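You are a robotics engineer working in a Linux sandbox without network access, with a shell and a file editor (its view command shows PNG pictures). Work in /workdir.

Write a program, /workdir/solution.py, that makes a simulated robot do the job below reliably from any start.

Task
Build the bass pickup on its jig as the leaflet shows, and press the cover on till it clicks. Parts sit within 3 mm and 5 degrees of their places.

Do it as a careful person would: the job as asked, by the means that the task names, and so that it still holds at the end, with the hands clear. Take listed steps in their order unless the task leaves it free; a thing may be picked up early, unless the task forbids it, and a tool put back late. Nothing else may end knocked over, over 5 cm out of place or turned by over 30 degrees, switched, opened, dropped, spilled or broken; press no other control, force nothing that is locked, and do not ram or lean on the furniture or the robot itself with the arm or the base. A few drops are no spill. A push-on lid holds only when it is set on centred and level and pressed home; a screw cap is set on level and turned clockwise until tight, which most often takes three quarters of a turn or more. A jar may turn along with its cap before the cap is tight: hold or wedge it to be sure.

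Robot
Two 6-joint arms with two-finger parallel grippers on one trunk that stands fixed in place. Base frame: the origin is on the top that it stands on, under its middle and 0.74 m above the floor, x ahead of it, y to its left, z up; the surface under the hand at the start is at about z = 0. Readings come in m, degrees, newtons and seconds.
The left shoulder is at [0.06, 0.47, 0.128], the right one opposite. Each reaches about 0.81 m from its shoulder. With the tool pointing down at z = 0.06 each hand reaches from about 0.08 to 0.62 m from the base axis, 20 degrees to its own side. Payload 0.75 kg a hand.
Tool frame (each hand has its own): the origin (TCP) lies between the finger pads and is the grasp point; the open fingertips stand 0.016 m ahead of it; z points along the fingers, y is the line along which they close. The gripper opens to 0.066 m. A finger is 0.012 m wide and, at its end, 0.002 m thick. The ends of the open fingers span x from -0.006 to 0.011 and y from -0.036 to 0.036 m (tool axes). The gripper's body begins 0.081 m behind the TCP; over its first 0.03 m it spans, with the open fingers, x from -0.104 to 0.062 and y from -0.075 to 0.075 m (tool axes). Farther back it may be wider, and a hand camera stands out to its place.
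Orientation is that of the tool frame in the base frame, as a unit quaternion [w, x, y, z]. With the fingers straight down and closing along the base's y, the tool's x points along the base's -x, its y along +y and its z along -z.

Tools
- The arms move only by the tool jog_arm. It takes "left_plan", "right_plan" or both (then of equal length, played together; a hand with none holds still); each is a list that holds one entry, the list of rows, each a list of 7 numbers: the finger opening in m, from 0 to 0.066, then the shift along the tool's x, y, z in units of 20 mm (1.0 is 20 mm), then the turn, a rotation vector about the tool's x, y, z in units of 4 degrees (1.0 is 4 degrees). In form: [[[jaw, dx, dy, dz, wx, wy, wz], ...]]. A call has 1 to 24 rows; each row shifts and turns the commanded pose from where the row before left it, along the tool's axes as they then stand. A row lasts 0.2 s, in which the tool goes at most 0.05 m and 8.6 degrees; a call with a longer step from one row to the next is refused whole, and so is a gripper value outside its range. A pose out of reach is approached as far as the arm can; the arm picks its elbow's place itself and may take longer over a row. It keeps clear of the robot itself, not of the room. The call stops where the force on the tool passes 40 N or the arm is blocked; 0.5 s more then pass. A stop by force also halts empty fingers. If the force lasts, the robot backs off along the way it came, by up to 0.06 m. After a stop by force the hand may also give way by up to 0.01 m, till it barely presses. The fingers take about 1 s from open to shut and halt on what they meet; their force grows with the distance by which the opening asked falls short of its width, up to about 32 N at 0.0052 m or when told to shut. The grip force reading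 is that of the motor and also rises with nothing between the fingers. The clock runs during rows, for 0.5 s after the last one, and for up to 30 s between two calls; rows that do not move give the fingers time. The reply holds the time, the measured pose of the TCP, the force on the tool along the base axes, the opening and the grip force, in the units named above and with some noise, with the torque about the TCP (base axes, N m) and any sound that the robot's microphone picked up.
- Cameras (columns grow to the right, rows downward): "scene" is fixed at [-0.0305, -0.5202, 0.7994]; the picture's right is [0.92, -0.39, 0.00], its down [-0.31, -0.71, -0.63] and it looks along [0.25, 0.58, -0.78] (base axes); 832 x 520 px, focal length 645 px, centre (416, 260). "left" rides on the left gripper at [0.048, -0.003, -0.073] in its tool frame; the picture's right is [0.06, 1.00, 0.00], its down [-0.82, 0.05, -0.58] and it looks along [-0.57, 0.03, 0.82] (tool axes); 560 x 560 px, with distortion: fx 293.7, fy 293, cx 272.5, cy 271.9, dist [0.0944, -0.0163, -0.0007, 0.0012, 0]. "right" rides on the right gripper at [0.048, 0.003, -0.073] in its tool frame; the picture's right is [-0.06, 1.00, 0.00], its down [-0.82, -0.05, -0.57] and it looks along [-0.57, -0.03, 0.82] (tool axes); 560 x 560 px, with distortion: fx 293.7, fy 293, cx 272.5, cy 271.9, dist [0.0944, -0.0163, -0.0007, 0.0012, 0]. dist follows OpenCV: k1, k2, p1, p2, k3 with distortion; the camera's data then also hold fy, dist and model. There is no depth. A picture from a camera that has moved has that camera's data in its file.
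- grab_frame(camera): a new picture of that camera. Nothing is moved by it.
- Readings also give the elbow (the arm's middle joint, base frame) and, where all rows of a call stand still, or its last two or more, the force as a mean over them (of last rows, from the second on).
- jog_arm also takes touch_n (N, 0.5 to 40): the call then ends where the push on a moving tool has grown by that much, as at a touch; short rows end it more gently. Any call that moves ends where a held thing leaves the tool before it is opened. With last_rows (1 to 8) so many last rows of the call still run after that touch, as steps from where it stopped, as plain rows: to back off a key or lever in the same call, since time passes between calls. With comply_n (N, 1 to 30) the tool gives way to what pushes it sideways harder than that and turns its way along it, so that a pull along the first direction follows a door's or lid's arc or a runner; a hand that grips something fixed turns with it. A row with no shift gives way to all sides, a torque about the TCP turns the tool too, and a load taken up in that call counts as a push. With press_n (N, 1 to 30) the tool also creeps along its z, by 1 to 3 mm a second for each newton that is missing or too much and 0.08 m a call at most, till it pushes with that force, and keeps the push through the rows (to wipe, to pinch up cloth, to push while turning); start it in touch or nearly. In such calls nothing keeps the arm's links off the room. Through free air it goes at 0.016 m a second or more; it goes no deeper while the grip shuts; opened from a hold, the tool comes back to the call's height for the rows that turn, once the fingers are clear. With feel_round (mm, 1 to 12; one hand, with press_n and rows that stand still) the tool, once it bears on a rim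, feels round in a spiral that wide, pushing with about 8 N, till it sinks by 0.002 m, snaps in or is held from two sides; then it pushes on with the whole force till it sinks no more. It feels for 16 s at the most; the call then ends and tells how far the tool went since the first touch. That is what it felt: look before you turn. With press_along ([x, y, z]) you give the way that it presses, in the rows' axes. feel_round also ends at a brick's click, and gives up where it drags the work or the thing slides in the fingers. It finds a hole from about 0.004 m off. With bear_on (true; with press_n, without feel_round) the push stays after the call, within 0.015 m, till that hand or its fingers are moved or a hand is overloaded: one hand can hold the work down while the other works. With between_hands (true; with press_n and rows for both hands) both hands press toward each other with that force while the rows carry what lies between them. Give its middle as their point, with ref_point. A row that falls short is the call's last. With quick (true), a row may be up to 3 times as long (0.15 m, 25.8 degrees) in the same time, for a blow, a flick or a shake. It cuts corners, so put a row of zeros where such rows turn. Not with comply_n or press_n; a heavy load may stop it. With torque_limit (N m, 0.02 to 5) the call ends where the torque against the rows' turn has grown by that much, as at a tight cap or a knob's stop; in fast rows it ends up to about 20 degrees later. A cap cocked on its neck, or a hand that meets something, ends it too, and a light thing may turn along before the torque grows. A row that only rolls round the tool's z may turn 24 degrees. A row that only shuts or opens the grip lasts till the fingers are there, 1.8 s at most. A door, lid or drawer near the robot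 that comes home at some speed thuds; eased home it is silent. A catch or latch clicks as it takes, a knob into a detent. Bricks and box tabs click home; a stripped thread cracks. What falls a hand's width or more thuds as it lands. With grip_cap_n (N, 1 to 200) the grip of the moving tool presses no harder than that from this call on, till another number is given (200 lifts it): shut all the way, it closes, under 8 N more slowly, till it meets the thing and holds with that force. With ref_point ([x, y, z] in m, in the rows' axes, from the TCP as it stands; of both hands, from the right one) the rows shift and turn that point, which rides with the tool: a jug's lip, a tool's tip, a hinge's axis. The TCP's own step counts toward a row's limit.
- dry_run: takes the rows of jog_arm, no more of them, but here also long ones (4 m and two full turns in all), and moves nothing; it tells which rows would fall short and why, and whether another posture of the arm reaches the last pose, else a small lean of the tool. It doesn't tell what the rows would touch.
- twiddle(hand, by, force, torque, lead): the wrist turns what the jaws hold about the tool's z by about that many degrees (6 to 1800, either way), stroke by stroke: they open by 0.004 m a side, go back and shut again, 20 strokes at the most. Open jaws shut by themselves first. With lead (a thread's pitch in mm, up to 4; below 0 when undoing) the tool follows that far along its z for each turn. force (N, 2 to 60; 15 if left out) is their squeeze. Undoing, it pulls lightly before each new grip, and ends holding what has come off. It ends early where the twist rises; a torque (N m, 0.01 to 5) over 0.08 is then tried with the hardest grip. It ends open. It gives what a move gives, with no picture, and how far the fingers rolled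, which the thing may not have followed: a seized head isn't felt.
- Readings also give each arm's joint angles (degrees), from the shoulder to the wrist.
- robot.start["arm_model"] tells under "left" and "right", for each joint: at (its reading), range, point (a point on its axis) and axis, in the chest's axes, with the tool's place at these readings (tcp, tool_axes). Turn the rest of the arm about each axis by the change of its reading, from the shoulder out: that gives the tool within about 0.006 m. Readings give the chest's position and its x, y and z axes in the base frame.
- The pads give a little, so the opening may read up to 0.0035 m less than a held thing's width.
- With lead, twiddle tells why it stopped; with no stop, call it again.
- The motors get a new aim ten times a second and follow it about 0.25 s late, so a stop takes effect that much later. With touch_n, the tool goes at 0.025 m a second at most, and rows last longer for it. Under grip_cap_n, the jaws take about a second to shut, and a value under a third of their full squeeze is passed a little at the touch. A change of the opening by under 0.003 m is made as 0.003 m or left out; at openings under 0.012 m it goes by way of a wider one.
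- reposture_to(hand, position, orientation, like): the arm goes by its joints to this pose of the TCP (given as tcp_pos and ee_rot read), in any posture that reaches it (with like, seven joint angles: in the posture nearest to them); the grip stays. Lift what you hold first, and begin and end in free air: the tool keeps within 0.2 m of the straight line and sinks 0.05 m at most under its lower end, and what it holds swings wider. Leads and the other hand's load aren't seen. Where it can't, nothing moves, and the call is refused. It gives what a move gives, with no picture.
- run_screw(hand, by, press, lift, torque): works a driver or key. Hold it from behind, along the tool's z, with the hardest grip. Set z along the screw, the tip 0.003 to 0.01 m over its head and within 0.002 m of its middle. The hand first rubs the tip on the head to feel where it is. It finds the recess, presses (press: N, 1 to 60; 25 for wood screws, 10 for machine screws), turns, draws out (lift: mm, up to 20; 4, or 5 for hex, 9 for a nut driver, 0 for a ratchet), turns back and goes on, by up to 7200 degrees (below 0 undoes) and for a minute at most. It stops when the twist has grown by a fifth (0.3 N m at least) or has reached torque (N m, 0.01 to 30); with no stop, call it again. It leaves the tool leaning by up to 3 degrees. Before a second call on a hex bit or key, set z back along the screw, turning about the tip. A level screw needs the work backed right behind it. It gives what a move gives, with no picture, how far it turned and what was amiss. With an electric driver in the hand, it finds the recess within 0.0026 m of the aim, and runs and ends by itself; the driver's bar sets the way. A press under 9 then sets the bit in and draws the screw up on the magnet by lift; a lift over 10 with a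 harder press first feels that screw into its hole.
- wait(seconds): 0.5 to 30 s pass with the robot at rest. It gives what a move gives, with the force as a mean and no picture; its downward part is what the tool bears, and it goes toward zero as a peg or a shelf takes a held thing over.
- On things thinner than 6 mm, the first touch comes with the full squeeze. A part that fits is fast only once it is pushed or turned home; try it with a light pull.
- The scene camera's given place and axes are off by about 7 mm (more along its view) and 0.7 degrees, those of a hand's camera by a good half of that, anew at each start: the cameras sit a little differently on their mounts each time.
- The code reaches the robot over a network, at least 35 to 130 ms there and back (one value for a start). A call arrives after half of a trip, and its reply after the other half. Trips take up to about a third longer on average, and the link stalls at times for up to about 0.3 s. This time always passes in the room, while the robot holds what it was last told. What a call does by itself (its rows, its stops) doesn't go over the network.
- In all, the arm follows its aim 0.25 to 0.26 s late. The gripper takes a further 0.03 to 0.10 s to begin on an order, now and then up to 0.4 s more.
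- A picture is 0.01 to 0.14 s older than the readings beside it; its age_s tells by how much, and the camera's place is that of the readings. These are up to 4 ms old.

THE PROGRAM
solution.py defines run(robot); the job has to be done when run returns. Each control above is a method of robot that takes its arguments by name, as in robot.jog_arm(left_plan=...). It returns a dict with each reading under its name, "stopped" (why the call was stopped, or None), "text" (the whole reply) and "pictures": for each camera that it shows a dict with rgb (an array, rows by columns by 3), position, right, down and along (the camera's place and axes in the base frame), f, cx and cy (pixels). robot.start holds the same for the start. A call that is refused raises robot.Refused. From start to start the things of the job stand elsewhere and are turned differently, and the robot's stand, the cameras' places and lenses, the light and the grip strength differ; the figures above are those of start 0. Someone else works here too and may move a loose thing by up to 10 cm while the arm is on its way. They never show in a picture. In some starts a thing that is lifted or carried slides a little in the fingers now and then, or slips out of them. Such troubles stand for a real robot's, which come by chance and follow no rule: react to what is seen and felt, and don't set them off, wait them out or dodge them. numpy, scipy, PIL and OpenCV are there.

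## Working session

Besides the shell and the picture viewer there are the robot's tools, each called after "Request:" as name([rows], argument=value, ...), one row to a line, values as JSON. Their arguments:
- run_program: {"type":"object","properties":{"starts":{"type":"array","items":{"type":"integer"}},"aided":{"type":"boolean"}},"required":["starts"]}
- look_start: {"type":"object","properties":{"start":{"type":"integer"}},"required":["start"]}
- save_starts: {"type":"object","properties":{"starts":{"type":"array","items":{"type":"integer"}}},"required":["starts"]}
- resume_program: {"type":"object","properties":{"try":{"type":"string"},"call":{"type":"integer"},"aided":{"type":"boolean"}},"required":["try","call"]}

Start 0 reads:
time: 0.0
left_tcp_pos: [0.3278, 0.1313, 0.2254]
left_ee_rot: [-0.007, 0.002, 1.0, 0.009]
left_force: [0.7, 0.6, -0.6]
left_wrist_torque: [0.03, 0.03, -0.01]
left_grip_width: 0.066
left_grip_force: 0.1
left_joint angles: [51.7, 15.4, 0.0, 70.1, 0.0, 95.8, 51.4]
left_elbow: [0.145, 0.3621, 0.4011]
right_tcp_pos: [0.3298, -0.1221, 0.2247]
right_ee_rot: [-0.006, -0.003, 1.0, -0.009]
right_force: [-0.8, 0.5, -0.3]
right_wrist_torque: [-0.02, -0.02, -0.05]
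right_grip_width: 0.066
right_grip_force: 0.0
right_joint angles: [52.2, 17.3, 0.0, 67.5, 0.0, 96.6, 51.8]
right_elbow: [0.149, -0.355, 0.397]
chest position: [-0.0001, -0.0, 0.1279]
chest axes: [[1.0, 0.0004, 0.0], [-0.0004, 1.0, 0.0], [0.0, 0.0, 1.0]]
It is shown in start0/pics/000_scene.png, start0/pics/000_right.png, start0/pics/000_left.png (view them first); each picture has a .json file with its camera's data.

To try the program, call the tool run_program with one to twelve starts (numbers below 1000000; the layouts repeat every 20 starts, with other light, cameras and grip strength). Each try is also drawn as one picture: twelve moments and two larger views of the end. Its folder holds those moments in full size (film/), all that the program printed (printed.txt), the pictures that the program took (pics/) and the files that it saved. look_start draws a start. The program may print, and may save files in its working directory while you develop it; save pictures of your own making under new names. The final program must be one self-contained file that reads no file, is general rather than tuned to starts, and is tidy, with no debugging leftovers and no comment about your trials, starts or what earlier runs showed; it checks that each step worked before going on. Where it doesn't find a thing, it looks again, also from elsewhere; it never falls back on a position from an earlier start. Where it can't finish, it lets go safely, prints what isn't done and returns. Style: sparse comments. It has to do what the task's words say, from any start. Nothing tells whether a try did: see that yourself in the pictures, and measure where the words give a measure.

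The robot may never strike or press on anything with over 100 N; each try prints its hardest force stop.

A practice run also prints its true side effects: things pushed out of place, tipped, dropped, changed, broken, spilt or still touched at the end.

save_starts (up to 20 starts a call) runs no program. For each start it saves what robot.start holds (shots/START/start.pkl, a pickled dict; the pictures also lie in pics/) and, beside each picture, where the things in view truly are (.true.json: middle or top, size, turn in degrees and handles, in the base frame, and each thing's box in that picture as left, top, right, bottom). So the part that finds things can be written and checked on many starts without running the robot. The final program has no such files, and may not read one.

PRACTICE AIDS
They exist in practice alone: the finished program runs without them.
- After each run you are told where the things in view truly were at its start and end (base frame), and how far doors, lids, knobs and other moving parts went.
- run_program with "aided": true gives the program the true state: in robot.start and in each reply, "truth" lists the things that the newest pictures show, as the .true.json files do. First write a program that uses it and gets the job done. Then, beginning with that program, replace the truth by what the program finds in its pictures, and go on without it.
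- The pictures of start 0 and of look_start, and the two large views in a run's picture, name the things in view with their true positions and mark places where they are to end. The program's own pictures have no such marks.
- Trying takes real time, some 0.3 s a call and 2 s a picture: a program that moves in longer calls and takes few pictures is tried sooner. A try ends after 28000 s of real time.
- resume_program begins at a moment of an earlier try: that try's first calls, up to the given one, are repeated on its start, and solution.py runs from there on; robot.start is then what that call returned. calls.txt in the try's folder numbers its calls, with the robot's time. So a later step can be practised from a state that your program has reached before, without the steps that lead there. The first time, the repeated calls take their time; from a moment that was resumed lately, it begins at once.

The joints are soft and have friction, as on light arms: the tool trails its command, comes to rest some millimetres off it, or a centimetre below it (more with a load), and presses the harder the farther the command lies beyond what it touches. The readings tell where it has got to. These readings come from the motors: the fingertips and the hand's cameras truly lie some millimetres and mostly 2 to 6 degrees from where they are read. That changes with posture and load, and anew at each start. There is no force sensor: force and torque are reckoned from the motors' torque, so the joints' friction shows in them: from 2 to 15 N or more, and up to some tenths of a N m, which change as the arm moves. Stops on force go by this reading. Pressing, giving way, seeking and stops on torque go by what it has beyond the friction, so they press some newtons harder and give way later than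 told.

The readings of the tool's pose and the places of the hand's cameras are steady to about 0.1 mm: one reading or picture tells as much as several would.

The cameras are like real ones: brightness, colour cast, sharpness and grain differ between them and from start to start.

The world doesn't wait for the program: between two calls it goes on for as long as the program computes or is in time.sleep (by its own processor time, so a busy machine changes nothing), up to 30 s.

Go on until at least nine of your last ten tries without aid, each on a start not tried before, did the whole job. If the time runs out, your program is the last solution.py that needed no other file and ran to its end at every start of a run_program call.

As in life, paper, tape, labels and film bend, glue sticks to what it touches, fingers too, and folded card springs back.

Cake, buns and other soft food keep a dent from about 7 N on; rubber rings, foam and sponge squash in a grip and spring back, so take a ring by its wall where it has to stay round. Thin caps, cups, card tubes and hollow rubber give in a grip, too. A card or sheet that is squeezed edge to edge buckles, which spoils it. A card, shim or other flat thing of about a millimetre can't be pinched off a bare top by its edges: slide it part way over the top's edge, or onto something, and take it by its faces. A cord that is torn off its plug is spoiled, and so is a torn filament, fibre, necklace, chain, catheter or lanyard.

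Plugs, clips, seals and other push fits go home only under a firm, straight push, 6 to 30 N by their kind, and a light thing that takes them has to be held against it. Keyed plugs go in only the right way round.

```bash
cd /workdir && ls -laR . | head -50 && cat start0/pics/*.json; nproc; free -g
```

```text
.:
total 16
drwxr-xr-x  4 agent agent 4096 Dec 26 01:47 .
drwxr-xr-x 22 root  root  4096 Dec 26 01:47 ..
drwxr-xr-x  2 agent agent 4096 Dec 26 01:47 pics
drwxr-xr-x  3 agent agent 4096 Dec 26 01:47 start0

./pics:
total 8
drwxr-xr-x 2 agent agent 4096 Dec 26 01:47 .
drwxr-xr-x 4 agent agent 4096 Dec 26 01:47 ..

./start0:
total 12
drwxr-xr-x 3 agent agent 4096 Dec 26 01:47 .
drwxr-xr-x 4 agent agent 4096 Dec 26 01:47 ..
drwxr-xr-x 2 agent agent 4096 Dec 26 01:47 pics

./start0/pics:
total 1448
drwxr-xr-x 2 agent agent   4096 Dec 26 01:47 .
drwxr-xr-x 3 agent agent   4096 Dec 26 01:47 ..
-rw-r--r-- 1 agent agent    276 Jan  1  1970 000_left.json
-rw-r--r-- 1 agent agent 427226 Jan  1  1970 000_left.png
-rw-r--r-- 1 agent agent    277 Jan  1  1970 000_right.json
-rw-r--r-- 1 agent agent 422599 Jan  1  1970 000_right.png
-rw-r--r-- 1 agent agent    197 Jan  1  1970 000_scene.json
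-rw-r--r-- 1 agent agent 604108 Jan  1  1970 000_scene.png
{"position": [0.2793, 0.127, 0.2987], "right": [-0.0559, 0.9983, 0.0166], "down": [0.8237, 0.0366, 0.5657], "along": [0.5642, 0.0453, -0.8244], "f": 293.7, "cx": 272.5, "cy": 271.9, "fy": 293.0, "dist": [0.0944, -0.0163, -0.0007, 0.0012, 0], "model": "radial", "age_s": 0.104}{"position": [0.283, -0.1183, 0.298], "right": [0.0528, 0.9984, -0.0197], "down": [0.8236, -0.0324, 0.5664], "along": [0.5648, -0.0461, -0.824], "f": 293.7, "cx": 272.5, "cy": 271.9, "fy": 293.0, "dist": [0.0944, -0.0163, -0.0007, 0.0012, 0], "model": "radial", "age_s": 0.098}{"position": [-0.0305, -0.5202, 0.7994], "right": [0.9193, -0.3935, 0.0], "down": [-0.3057, -0.714, -0.6298], "along": [0.2479, 0.579, -0.7767], "f": 645.0, "cx": 416.0, "cy": 260.0, "age_s": 0.11}2
               total        used        free      shared  buff/cache   available
Mem:               3           0           3           0           0           3
Swap:              0           0           0
```

View /workdir/start0/pics/000_scene.png

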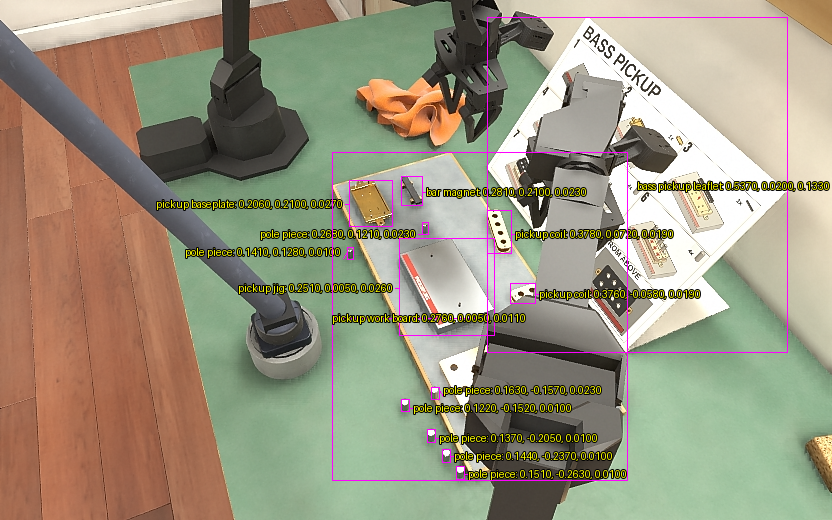

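View /workdir/start0/pics/000_right.png

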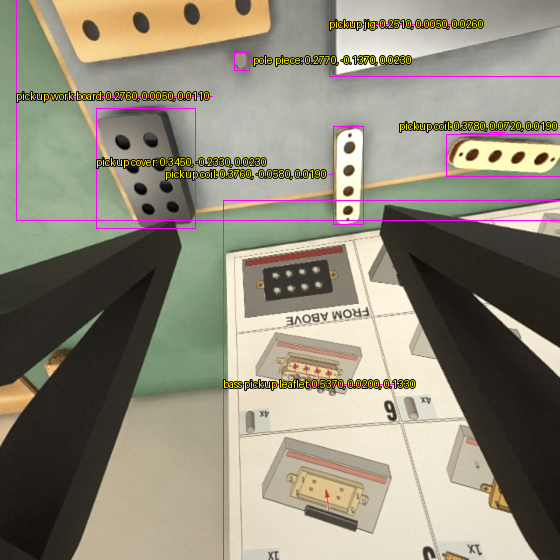

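View /workdir/start0/pics/000_left.png

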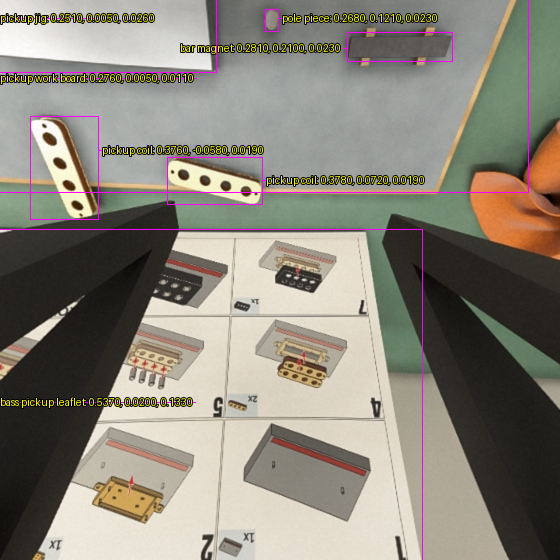

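Request:
save_starts(starts=[0,1,2,3,4,5,6,7,8,9,10,11,12,13,14,15,16,17,18,19])

```text
shots/0: start.pkl, pics/000_scene.true.json, pics/000_right.true.json, pics/000_left.true.json
shots/1: start.pkl, pics/000_scene.true.json, pics/000_right.true.json, pics/000_left.true.json
shots/2: start.pkl, pics/000_scene.true.json, pics/000_right.true.json, pics/000_left.true.json
shots/3: start.pkl, pics/000_scene.true.json, pics/000_right.true.json, pics/000_left.true.json
shots/4: start.pkl, pics/000_scene.true.json, pics/000_right.true.json, pics/000_left.true.json
shots/5: start.pkl, pics/000_scene.true.json, pics/000_right.true.json, pics/000_left.true.json
shots/6: start.pkl, pics/000_scene.true.json, pics/000_right.true.json, pics/000_left.true.json
shots/7: start.pkl, pics/000_scene.true.json, pics/000_right.true.json, pics/000_left.true.json
shots/8: start.pkl, pics/000_scene.true.json, pics/000_right.true.json, pics/000_left.true.json
shots/9: start.pkl, pics/000_scene.true.json, pics/000_right.true.json, pics/000_left.true.json
shots/10: start.pkl, pics/000_scene.true.json, pics/000_right.true.json, pics/000_left.true.json
shots/11: start.pkl, pics/000_scene.true.json, pics/000_right.true.json, pics/000_left.true.json
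shots/12: start.pkl, pics/000_scene.true.json, pics/000_right.true.json, pics/000_left.true.json
shots/13: start.pkl, pics/000_scene.true.json, pics/000_right.true.json, pics/000_left.true.json
shots/14: start.pkl, pics/000_scene.true.json, pics/000_right.true.json, pics/000_left.true.json
shots/15: start.pkl, pics/000_scene.true.json, pics/000_right.true.json, pics/000_left.true.json
shots/16: start.pkl, pics/000_scene.true.json, pics/000_right.true.json, pics/000_left.true.json
shots/17: start.pkl, pics/000_scene.true.json, pics/000_right.true.json, pics/000_left.true.json
shots/18: start.pkl, pics/000_scene.true.json, pics/000_right.true.json, pics/000_left.true.json
shots/19: start.pkl, pics/000_scene.true.json, pics/000_right.true.json, pics/000_left.true.json
```

```bash
cd /workdir && ls -R shots/0 && cat shots/0/pics/000_scene.true.json; echo; cat shots/0/pics/000_right.true.json; echo; python3 -c "
import pickle
d=pickle.load(open('shots/0/start.pkl','rb'))
for k,v in d.items():
    if k=='pictures':
        for c,p in v.items(): print(c,{a:(b if a!='rgb' else b.shape) for a,b in p.items()})
    else: print(k,':',v)
"; python3 -V; pip list 2>/dev/null
```

```text
shots/0:
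pics
start.pkl

shots/0/pics:
000_left.json
000_left.png
000_left.true.json
000_right.json
000_right.png
000_right.true.json
000_scene.json
000_scene.png
000_scene.true.json
{"time_s": 0.0, "things": [{"name": "pickup baseplate", "centre": [0.206, 0.21, 0.027], "size": [0.112, 0.045, 0.013], "yaw": -90.0, "tilt": 0, "foot_top_z": [0.021, 0.034], "box": [349, 180, 392, 226]}, {"name": "bar magnet", "centre": [0.281, 0.21, 0.023], "size": [0.068, 0.011, 0.005], "yaw": -90.0, "tilt": 0, "foot_top_z": [0.021, 0.026], "box": [401, 176, 422, 205]}, {"name": "pickup coil", "centre": [0.376, -0.058, 0.019], "size": [0.084, 0.022, 0.012], "yaw": 179.0, "tilt": 0, "foot_top_z": [0.013, 0.025], "box": [510, 283, 535, 303]}, {"name": "pickup coil", "centre": [0.378, 0.072, 0.019], "size": [0.084, 0.022, 0.012], "yaw": 77.0, "tilt": 0, "foot_top_z": [0.013, 0.025], "box": [487, 210, 511, 253]}, {"name": "pole piece", "centre": [0.122, -0.152, 0.01], "size": [0.01, 0.01, 0.02], "yaw": -111.0, "tilt": 0, "foot_top_z": [0.0, 0.02], "box": [401, 399, 409, 411]}, {"name": "pole piece", "centre": [0.163, -0.157, 0.023], "size": [0.01, 0.01, 0.02], "yaw": 128.0, "tilt": 0, "foot_top_z": [0.013, 0.033], "box": [431, 387, 439, 399]}, {"name": "pole piece", "centre": [0.268, 0.121, 0.023], "size": [0.01, 0.01, 0.02], "yaw": -24.0, "tilt": 0, "foot_top_z": [0.013, 0.033], "box": [422, 222, 428, 234]}, {"name": "pole piece", "centre": [0.151, -0.263, 0.01], "size": [0.01, 0.01, 0.02], "yaw": 145.0, "tilt": 0, "foot_top_z": [0.0, 0.02], "box": [456, 466, 464, 479]}, {"name": "pole piece", "centre": [0.141, 0.128, 0.01], "size": [0.01, 0.01, 0.02], "yaw": -85.0, "tilt": 0, "foot_top_z": [0.0, 0.02], "box": [347, 247, 353, 259]}, {"name": "pole piece", "centre": [0.137, -0.205, 0.01], "size": [0.01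, 0.01, 0.02], "yaw": -171.0, "tilt": 0, "foot_top_z": [0.0, 0.02], "box": [427, 429, 435, 442]}, {"name": "pole piece", "centre": [0.277, -0.137, 0.023], "size": [0.01, 0.01, 0.02], "yaw": 17.0, "tilt": 0, "foot_top_z": [0.013, 0.033]}, {"name": "pole piece", "centre": [0.144, -0.237, 0.01], "size": [0.01, 0.01, 0.02], "yaw": 33.0, "tilt": 0, "foot_top_z": [0.0, 0.02], "box": [442, 449, 450, 462]}, {"name": "pickup cover", "centre": [0.345, -0.233, 0.023], "size": [0.093, 0.051, 0.019], "yaw": -2.0, "tilt": 0, "foot_top_z": [0.013, 0.032]}, {"name": "pickup jig", "centre": [0.251, 0.005, 0.026], "size": [0.15, 0.09, 0.025], "yaw": -90.0, "tilt": 0, "foot_top_z": [0.013, 0.038], "box": [399, 238, 494, 335]}, {"name": "pickup work board", "centre": [0.276, 0.005, 0.011], "size": [0.56, 0.23, 0.021], "yaw": -90.0, "tilt": 0, "foot_top_z": [0.0, 0.021], "box": [332, 152, 627, 480]}, {"name": "bass pickup leaflet", "centre": [0.537, 0.02, 0.133], "size": [0.42, 0.193, 0.265], "yaw": -89.0, "tilt": 0, "foot_top_z": [0.0, 0.265], "box": [487, 17, 787, 352]}]}
{"time_s": 0.0, "things": [{"name": "pickup baseplate", "centre": [0.206, 0.21, 0.027], "size": [0.112, 0.045, 0.013], "yaw": -90.0, "tilt": 0, "foot_top_z": [0.021, 0.034]}, {"name": "bar magnet", "centre": [0.281, 0.21, 0.023], "size": [0.068, 0.011, 0.005], "yaw": -90.0, "tilt": 0, "foot_top_z": [0.021, 0.026]}, {"name": "pickup coil", "centre": [0.376, -0.058, 0.019], "size": [0.084, 0.022, 0.012], "yaw": 179.0, "tilt": 0, "foot_top_z": [0.013, 0.025], "box": [333, 126, 363, 224]}, {"name": "pickup coil", "centre": [0.378, 0.072, 0.019], "size": [0.084, 0.022, 0.012], "yaw": 77.0, "tilt": 0, "foot_top_z": [0.013, 0.025], "box": [446, 134, 563, 176]}, {"name": "pole piece", "centre": [0.122, -0.152, 0.01], "size": [0.01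, 0.01, 0.02], "yaw": -111.0, "tilt": 0, "foot_top_z": [0.0, 0.02]}, {"name": "pole piece", "centre": [0.163, -0.157, 0.023], "size": [0.01, 0.01, 0.02], "yaw": 128.0, "tilt": 0, "foot_top_z": [0.013, 0.033]}, {"name": "pole piece", "centre": [0.268, 0.121, 0.023], "size": [0.01, 0.01, 0.02], "yaw": -24.0, "tilt": 0, "foot_top_z": [0.013, 0.033]}, {"name": "pole piece", "centre": [0.151, -0.263, 0.01], "size": [0.01, 0.01, 0.02], "yaw": 145.0, "tilt": 0, "foot_top_z": [0.0, 0.02]}, {"name": "pole piece", "centre": [0.141, 0.128, 0.01], "size": [0.01, 0.01, 0.02], "yaw": -85.0, "tilt": 0, "foot_top_z": [0.0, 0.02]}, {"name": "pole piece", "centre": [0.137, -0.205, 0.01], "size": [0.01, 0.01, 0.02], "yaw": -171.0, "tilt": 0, "foot_top_z": [0.0, 0.02]}, {"name": "pole piece", "centre": [0.277, -0.137, 0.023], "size": [0.01, 0.01, 0.02], "yaw": 17.0, "tilt": 0, "foot_top_z": [0.013, 0.033], "box": [234, 52, 249, 70]}, {"name": "pole piece", "centre": [0.144, -0.237, 0.01], "size": [0.01, 0.01, 0.02], "yaw": 33.0, "tilt": 0, "foot_top_z": [0.0, 0.02]}, {"name": "pickup cover", "centre": [0.345, -0.233, 0.023], "size": [0.093, 0.051, 0.019], "yaw": -2.0, "tilt": 0, "foot_top_z": [0.013, 0.032], "box": [96, 108, 195, 228]}, {"name": "pickup jig", "centre": [0.251, 0.005, 0.026], "size": [0.15, 0.09, 0.025], "yaw": -90.0, "tilt": 0, "foot_top_z": [0.013, 0.038], "box": [329, -32, 577, 76]}, {"name": "pickup work board", "centre": [0.276, 0.005, 0.011], "size": [0.56, 0.23, 0.021], "yaw": -90.0, "tilt": 0, "foot_top_z": [0.0, 0.021], "box": [16, -32, 577, 220]}, {"name": "bass pickup leaflet", "centre": [0.537, 0.02, 0.133], "size": [0.42, 0.193, 0.265], "yaw": -89.0, "tilt": 0, "foot_top_z": [0.0, 0.265], "box": [223, 200, 577, 574]}]}
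stopped : None
text : time: 0.0
left_tcp_pos: [0.3278, 0.1313, 0.2254]
left_ee_rot: [-0.007, 0.002, 1.0, 0.009]
left_force: [0.7, 0.6, -0.6]
left_wrist_torque: [0.03, 0.03, -0.01]
left_grip_width: 0.066
left_grip_force: 0.1
left_joint angles: [51.7, 15.4, 0.0, 70.1, 0.0, 95.8, 51.4]
left_elbow: [0.145, 0.3621, 0.4011]
right_tcp_pos: [0.3298, -0.1221, 0.2247]
right_ee_rot: [-0.006, -0.003, 1.0, -0.009]
right_force: [-0.8, 0.5, -0.3]
right_wrist_torque: [-0.02, -0.02, -0.05]
right_grip_width: 0.066
right_grip_force: 0.0
right_joint angles: [52.2, 17.3, 0.0, 67.5, 0.0, 96.6, 51.8]
right_elbow: [0.149, -0.355, 0.397]
chest position: [-0.0001, -0.0, 0.1279]
chest axes: [[1.0, 0.0004, 0.0], [-0.0004, 1.0, 0.0], [0.0, 0.0, 1.0]]
time : 0.0
left_tcp_pos : [0.3278, 0.1313, 0.2254]
left_ee_rot : [-0.007, 0.002, 1.0, 0.009]
left_force : [0.7, 0.6, -0.6]
left_wrist_torque : [0.03, 0.03, -0.01]
left_grip_width : 0.066
left_grip_force : 0.1
left_joint angles : [51.7, 15.4, 0.0, 70.1, 0.0, 95.8, 51.4]
left_elbow : [0.145, 0.3621, 0.4011]
right_tcp_pos : [0.3298, -0.1221, 0.2247]
right_ee_rot : [-0.006, -0.003, 1.0, -0.009]
right_force : [-0.8, 0.5, -0.3]
right_wrist_torque : [-0.02, -0.02, -0.05]
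right_grip_width : 0.066
right_grip_force : 0.0
right_joint angles : [52.2, 17.3, 0.0, 67.5, 0.0, 96.6, 51.8]
right_elbow : [0.149, -0.355, 0.397]
chest position : [-0.0001, -0.0, 0.1279]
chest axes : [[1.0, 0.0004, 0.0], [-0.0004, 1.0, 0.0], [0.0, 0.0, 1.0]]
scene {'position': array([-0.0305, -0.5202,  0.7994]), 'right': array([ 0.9193, -0.3935,  0.    ]), 'down': array([-0.3057, -0.714 , -0.6298]), 'along': array([ 0.2479,  0.579 , -0.7767]), 'f': 645.0, 'cx': 416.0, 'cy': 260.0, 'age_s': 0.11, 'rgb': (520, 832, 3)}
right {'position': array([ 0.283 , -0.1183,  0.298 ]), 'right': array([ 0.0528,  0.9984, -0.0197]), 'down': array([ 0.8236, -0.0324,  0.5664]), 'along': array([ 0.5648, -0.0461, -0.824 ]), 'f': 293.7, 'cx': 272.5, 'cy': 271.9, 'fy': 293.0, 'dist': array([ 0.0944, -0.0163, -0.0007,  0.0012,  0.    ]), 'model': 'radial', 'age_s': 0.098, 'rgb': (560, 560, 3)}
left {'position': array([0.2793, 0.127 , 0.2987]), 'right': array([-0.0559,  0.9983,  0.0166]), 'down': array([0.8237, 0.0366, 0.5657]), 'along': array([ 0.5642,  0.0453, -0.8244]), 'f': 293.7, 'cx': 272.5, 'cy': 271.9, 'fy': 293.0, 'dist': array([ 0.0944, -0.0163, -0.0007,  0.0012,  0.    ]), 'model': 'radial', 'age_s': 0.104, 'rgb': (560, 560, 3)}
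arm_model : {'left': {'at': [51.66, 15.42, 0.0, 70.07, 0.03, 95.78, 51.41], 'range': [[-175.0, 175.0], [-104.0, 70.0], [0.0, 0.0], [2.0, 178.0], [-175.0, 175.0], [-105.0, 126.0], [-175.0, 175.0]], 'point': [[0.06, 0.47, -0.048], [0.06, 0.47, 0.0], [0.06, 0.47, 0.0], [0.1451, 0.3624, 0.2734], [0.2687, 0.206, 0.2891], [0.3306, 0.1278, 0.297], [0.3291, 0.1296, 0.1923]], 'axis': [[0.0, 0.0, -1.0], [0.7844, 0.6203, 0.0], [0.0, 0.0, 0.0], [0.7844, 0.6203, 0.0], [-0.6183, 0.782, -0.0787], [0.7844, 0.6202, -0.0005], [0.0141, -0.017, 0.9998]], 'slides': [False, False, False, False, False, False, False], 'tcp': [0.3278, 0.1312, 0.0973], 'tool_axes': [[-0.9999, 0.0036, 0.0133], [0.0038, 0.9998, 0.0169], [-0.0133, 0.017, -0.9998]]}, 'right': {'at': [52.24, 17.26, 0.0, 67.45, -0.04, 96.57, 51.81], 'range': [[-175.0, 175.0], [-104.0, 70.0], [0.0, 0.0], [2.0, 178.0], [-175.0, 175.0], [-105.0, 126.0], [-175.0, 175.0]], 'point': [[0.06, -0.47, -0.048], [0.06, -0.47, 0.0], [0.06, -0.47, 0.0], [0.1493, -0.3547, 0.2689], [0.2712, -0.1972, 0.2873], [0.3322, -0.1185, 0.2965], [0.3308, -0.1204, 0.1918]], 'axis': [[0.0, 0.0, 1.0], [-0.7906, 0.6123, 0.0], [0.0, 0.0, 0.0], [-0.7906, 0.6123, 0.0], [0.6097, 0.7873, 0.0922], [-0.7906, 0.6123, -0.0006], [-0.0131, -0.018, -0.9998]], 'slides': [False, False, False, False, False, False, False], 'tcp': [0.3297, -0.1221, 0.0968], 'tool_axes': [[-0.9999, -0.0066, 0.0125], [-0.0068, 0.9998, -0.0179], [-0.0123, -0.018, -0.9998]]}}
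Python 3.13.15
```

```bash
cd /workdir && python3 -c "
import numpy, scipy, cv2, PIL; print(numpy.__version__, scipy.__version__, cv2.__version__, PIL.__version__)
try:
    import matplotlib; print('mpl')
except Exception as e: print(e)
try:
    import torch; print('torch')
except Exception as e: print(e)
import json
for s in range(20):
    t=json.load(open(f'shots/{s}/pics/000_scene.true.json'))['things']
    print('---',s)
    for x in t:
        print('  ',x['name'],x['centre'],x['size'] if x['name']!='pole piece' else '',x['yaw'],x['tilt'] or '', '' if 'box' in x else 'HID')
" | head -380; which gcc g++ cc; mkdir -p dev; python3 -c "
from PIL import Image
for k in range(2):
  W=Image.new('RGB',(832*2,520*3))
  for i in range(6):
    W.paste(Image.open(f'shots/{k*6+i}/pics/000_scene.png'),((i%2)*832,(i//2)*520))
  W.save(f'dev/m{k}.png')
"
```

```text
2.3.5 1.16.1 4.12.0 12.3.0
No module named 'matplotlib'
No module named 'torch'
--- 0
   pickup baseplate [0.206, 0.21, 0.027] [0.112, 0.045, 0.013] -90.0  
   bar magnet [0.281, 0.21, 0.023] [0.068, 0.011, 0.005] -90.0  
   pickup coil [0.376, -0.058, 0.019] [0.084, 0.022, 0.012] 179.0  
   pickup coil [0.378, 0.072, 0.019] [0.084, 0.022, 0.012] 77.0  
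   pole piece [0.122, -0.152, 0.01]  -111.0  
   pole piece [0.163, -0.157, 0.023]  128.0  
   pole piece [0.268, 0.121, 0.023]  -24.0  
   pole piece [0.151, -0.263, 0.01]  145.0  
   pole piece [0.141, 0.128, 0.01]  -85.0  
   pole piece [0.137, -0.205, 0.01]  -171.0  
   pole piece [0.277, -0.137, 0.023]  17.0  HID
   pole piece [0.144, -0.237, 0.01]  33.0  
   pickup cover [0.345, -0.233, 0.023] [0.093, 0.051, 0.019] -2.0  HID
   pickup jig [0.251, 0.005, 0.026] [0.15, 0.09, 0.025] -90.0  
   pickup work board [0.276, 0.005, 0.011] [0.56, 0.23, 0.021] -90.0  
   bass pickup leaflet [0.537, 0.02, 0.133] [0.42, 0.193, 0.265] -89.0  
--- 1
   pickup baseplate [0.206, 0.21, 0.027] [0.112, 0.045, 0.013] -90.0  
   bar magnet [0.281, 0.21, 0.023] [0.068, 0.011, 0.005] -90.0  
   pickup coil [0.378, -0.069, 0.019] [0.084, 0.022, 0.012] 56.0  
   pickup coil [0.318, 0.115, 0.019] [0.084, 0.022, 0.012] -163.0  
   pole piece [0.179, -0.18, 0.023]  19.0  
   pole piece [0.28, -0.149, 0.023]  -108.0  
   pole piece [0.128, -0.143, 0.01]  -53.0  
   pole piece [0.286, -0.264, 0.023]  149.0  
   pole piece [0.224, 0.129, 0.023]  64.0  
   pole piece [0.277, -0.098, 0.023]  80.0  
   pole piece [0.153, 0.109, 0.01]  -26.0  
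   pole piece [0.144, -0.262, 0.01]  129.0  
   pickup cover [0.364, -0.201, 0.023] [0.093, 0.051, 0.019] -36.0  
   pickup jig [0.251, 0.005, 0.026] [0.15, 0.09, 0.025] -90.0  
   pickup work board [0.276, 0.005, 0.011] [0.56, 0.23, 0.021] -90.0  
   bass pickup leaflet [0.536, 0.005, 0.133] [0.42, 0.193, 0.265] -90.0  
--- 2
   pickup baseplate [0.206, 0.21, 0.027] [0.112, 0.045, 0.013] -90.0  
   bar magnet [0.281, 0.21, 0.023] [0.068, 0.011, 0.005] -90.0  
   pickup coil [0.361, 0.208, 0.019] [0.084, 0.022, 0.012] -55.0  
   pickup coil [0.372, -0.022, 0.019] [0.084, 0.022, 0.012] -120.0  
   pole piece [0.272, -0.141, 0.023]  40.0  
   pole piece [0.111, -0.142, 0.01]  -17.0  
   pole piece [0.127, 0.129, 0.01]  -39.0  
   pole piece [0.345, -0.286, 0.005]  -1.0 90 HID
   pole piece [0.165, -0.118, 0.023]  69.0  
   pole piece [0.253, -0.091, 0.023]  -89.0  
   pole piece [0.187, -0.083, 0.023]  47.0  
   pole piece [0.275, -0.263, 0.023]  -95.0  
   pickup cover [0.354, -0.196, 0.023] [0.093, 0.051, 0.019] 117.0  
   pickup jig [0.251, 0.005, 0.026] [0.15, 0.09, 0.025] -90.0  
   pickup work board [0.276, 0.005, 0.011] [0.56, 0.23, 0.021] -90.0  
   bass pickup leaflet [0.527, 0.027, 0.133] [0.42, 0.193, 0.265] -93.0  
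--- 3
   pickup baseplate [0.206, 0.21, 0.027] [0.112, 0.045, 0.013] -90.0  
   bar magnet [0.281, 0.21, 0.023] [0.068, 0.011, 0.005] -90.0  
   pickup coil [0.339, 0.136, 0.019] [0.084, 0.022, 0.012] 127.0  
   pickup coil [0.376, 0.011, 0.019] [0.084, 0.022, 0.012] -63.0  
   pole piece [0.182, 0.076, 0.023]  37.0  
   pole piece [0.257, -0.091, 0.023]  144.0  
   pole piece [0.115, -0.105, 0.01]  -15.0  
   pole piece [0.224, -0.285, 0.005]  180.0 90 
   pole piece [0.198, -0.092, 0.023]  -149.0  
   pole piece [0.15, -0.139, 0.005]  -91.0 90 
   pole piece [0.164, -0.183, 0.023]  23.0  
   pole piece [0.275, -0.281, 0.01]  14.0  
   pickup cover [0.328, -0.228, 0.023] [0.093, 0.051, 0.019] 179.0  
   pickup jig [0.251, 0.005, 0.026] [0.15, 0.09, 0.025] -90.0  
   pickup work board [0.276, 0.005, 0.011] [0.56, 0.23, 0.021] -90.0  
   bass pickup leaflet [0.529, -0.056, 0.133] [0.42, 0.193, 0.265] -89.0  
--- 4
   pickup baseplate [0.206, 0.21, 0.027] [0.112, 0.045, 0.013] -90.0  
   bar magnet [0.281, 0.21, 0.023] [0.068, 0.011, 0.005] -90.0  
   pickup coil [0.483, 0.268, 0.006] [0.084, 0.022, 0.012] -146.0  
   pickup coil [0.413, 0.092, 0.011] [0.084, 0.022, 0.012] 92.0 90 
   pole piece [0.125, -0.151, 0.01]  175.0  
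   pole piece [0.177, -0.116, 0.023]  61.0  
   pole piece [0.121, -0.128, 0.01]  92.0  
   pole piece [0.284, -0.177, 0.023]  64.0  
   pole piece [0.179, -0.051, 0.023]  59.0  
   pole piece [0.228, 0.126, 0.023]  45.0  
   pole piece [0.248, -0.202, 0.023]  -90.0  
   pole piece [0.155, -0.244, 0.01]  -114.0  
   pickup cover [0.34, -0.248, 0.023] [0.093, 0.051, 0.019] -34.0  
   pickup jig [0.251, 0.005, 0.026] [0.15, 0.09, 0.025] -90.0  
   pickup work board [0.276, 0.005, 0.011] [0.56, 0.23, 0.021] -90.0  
   bass pickup leaflet [0.529, -0.003, 0.133] [0.42, 0.193, 0.265] -91.0  
--- 5
   pickup baseplate [0.156, 0.16, 0.027] [0.112, 0.045, 0.013] -90.0  
   bar magnet [0.231, 0.16, 0.023] [0.068, 0.011, 0.005] -90.0  
   pickup coil [0.304, 0.17, 0.019] [0.084, 0.022, 0.012] -90.0  
   pickup coil [0.317, 0.059, 0.019] [0.084, 0.022, 0.012] -91.0  
   pole piece [0.178, -0.142, 0.023]  -156.0  
   pole piece [0.124, -0.224, 0.023]  -34.0  
   pole piece [0.1, -0.25, 0.01]  -55.0  
   pole piece [0.154, -0.288, 0.023]  -90.0  
   pole piece [0.127, 0.004, 0.023]  -30.0  
   pole piece [0.098, -0.205, 0.01]  58.0  
   pole piece [0.17, 0.053, 0.023]  35.0  
   pole piece [0.276, -0.331, 0.01]  -14.0  
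   pickup cover [0.169, -0.344, 0.018] [0.093, 0.051, 0.019] -13.0 15 Traceback (most recent call last):
  File "<string>", line 14, in <module>
    print('  ',x['name'],x['centre'],x['size'] if x['name']!='pole piece' else '',x['yaw'],x['tilt'] or '', '' if 'box' in x else 'HID')
                                     ~^^^^^^^^
KeyError: 'size'
which: no gcc in (/usr/local/sbin:/usr/local/bin:/usr/sbin:/usr/bin:/sbin:/bin)
which: no g++ in (/usr/local/sbin:/usr/local/bin:/usr/sbin:/usr/bin:/sbin:/bin)
which: no cc in (/usr/local/sbin:/usr/local/bin:/usr/sbin:/usr/bin:/sbin:/bin)
```

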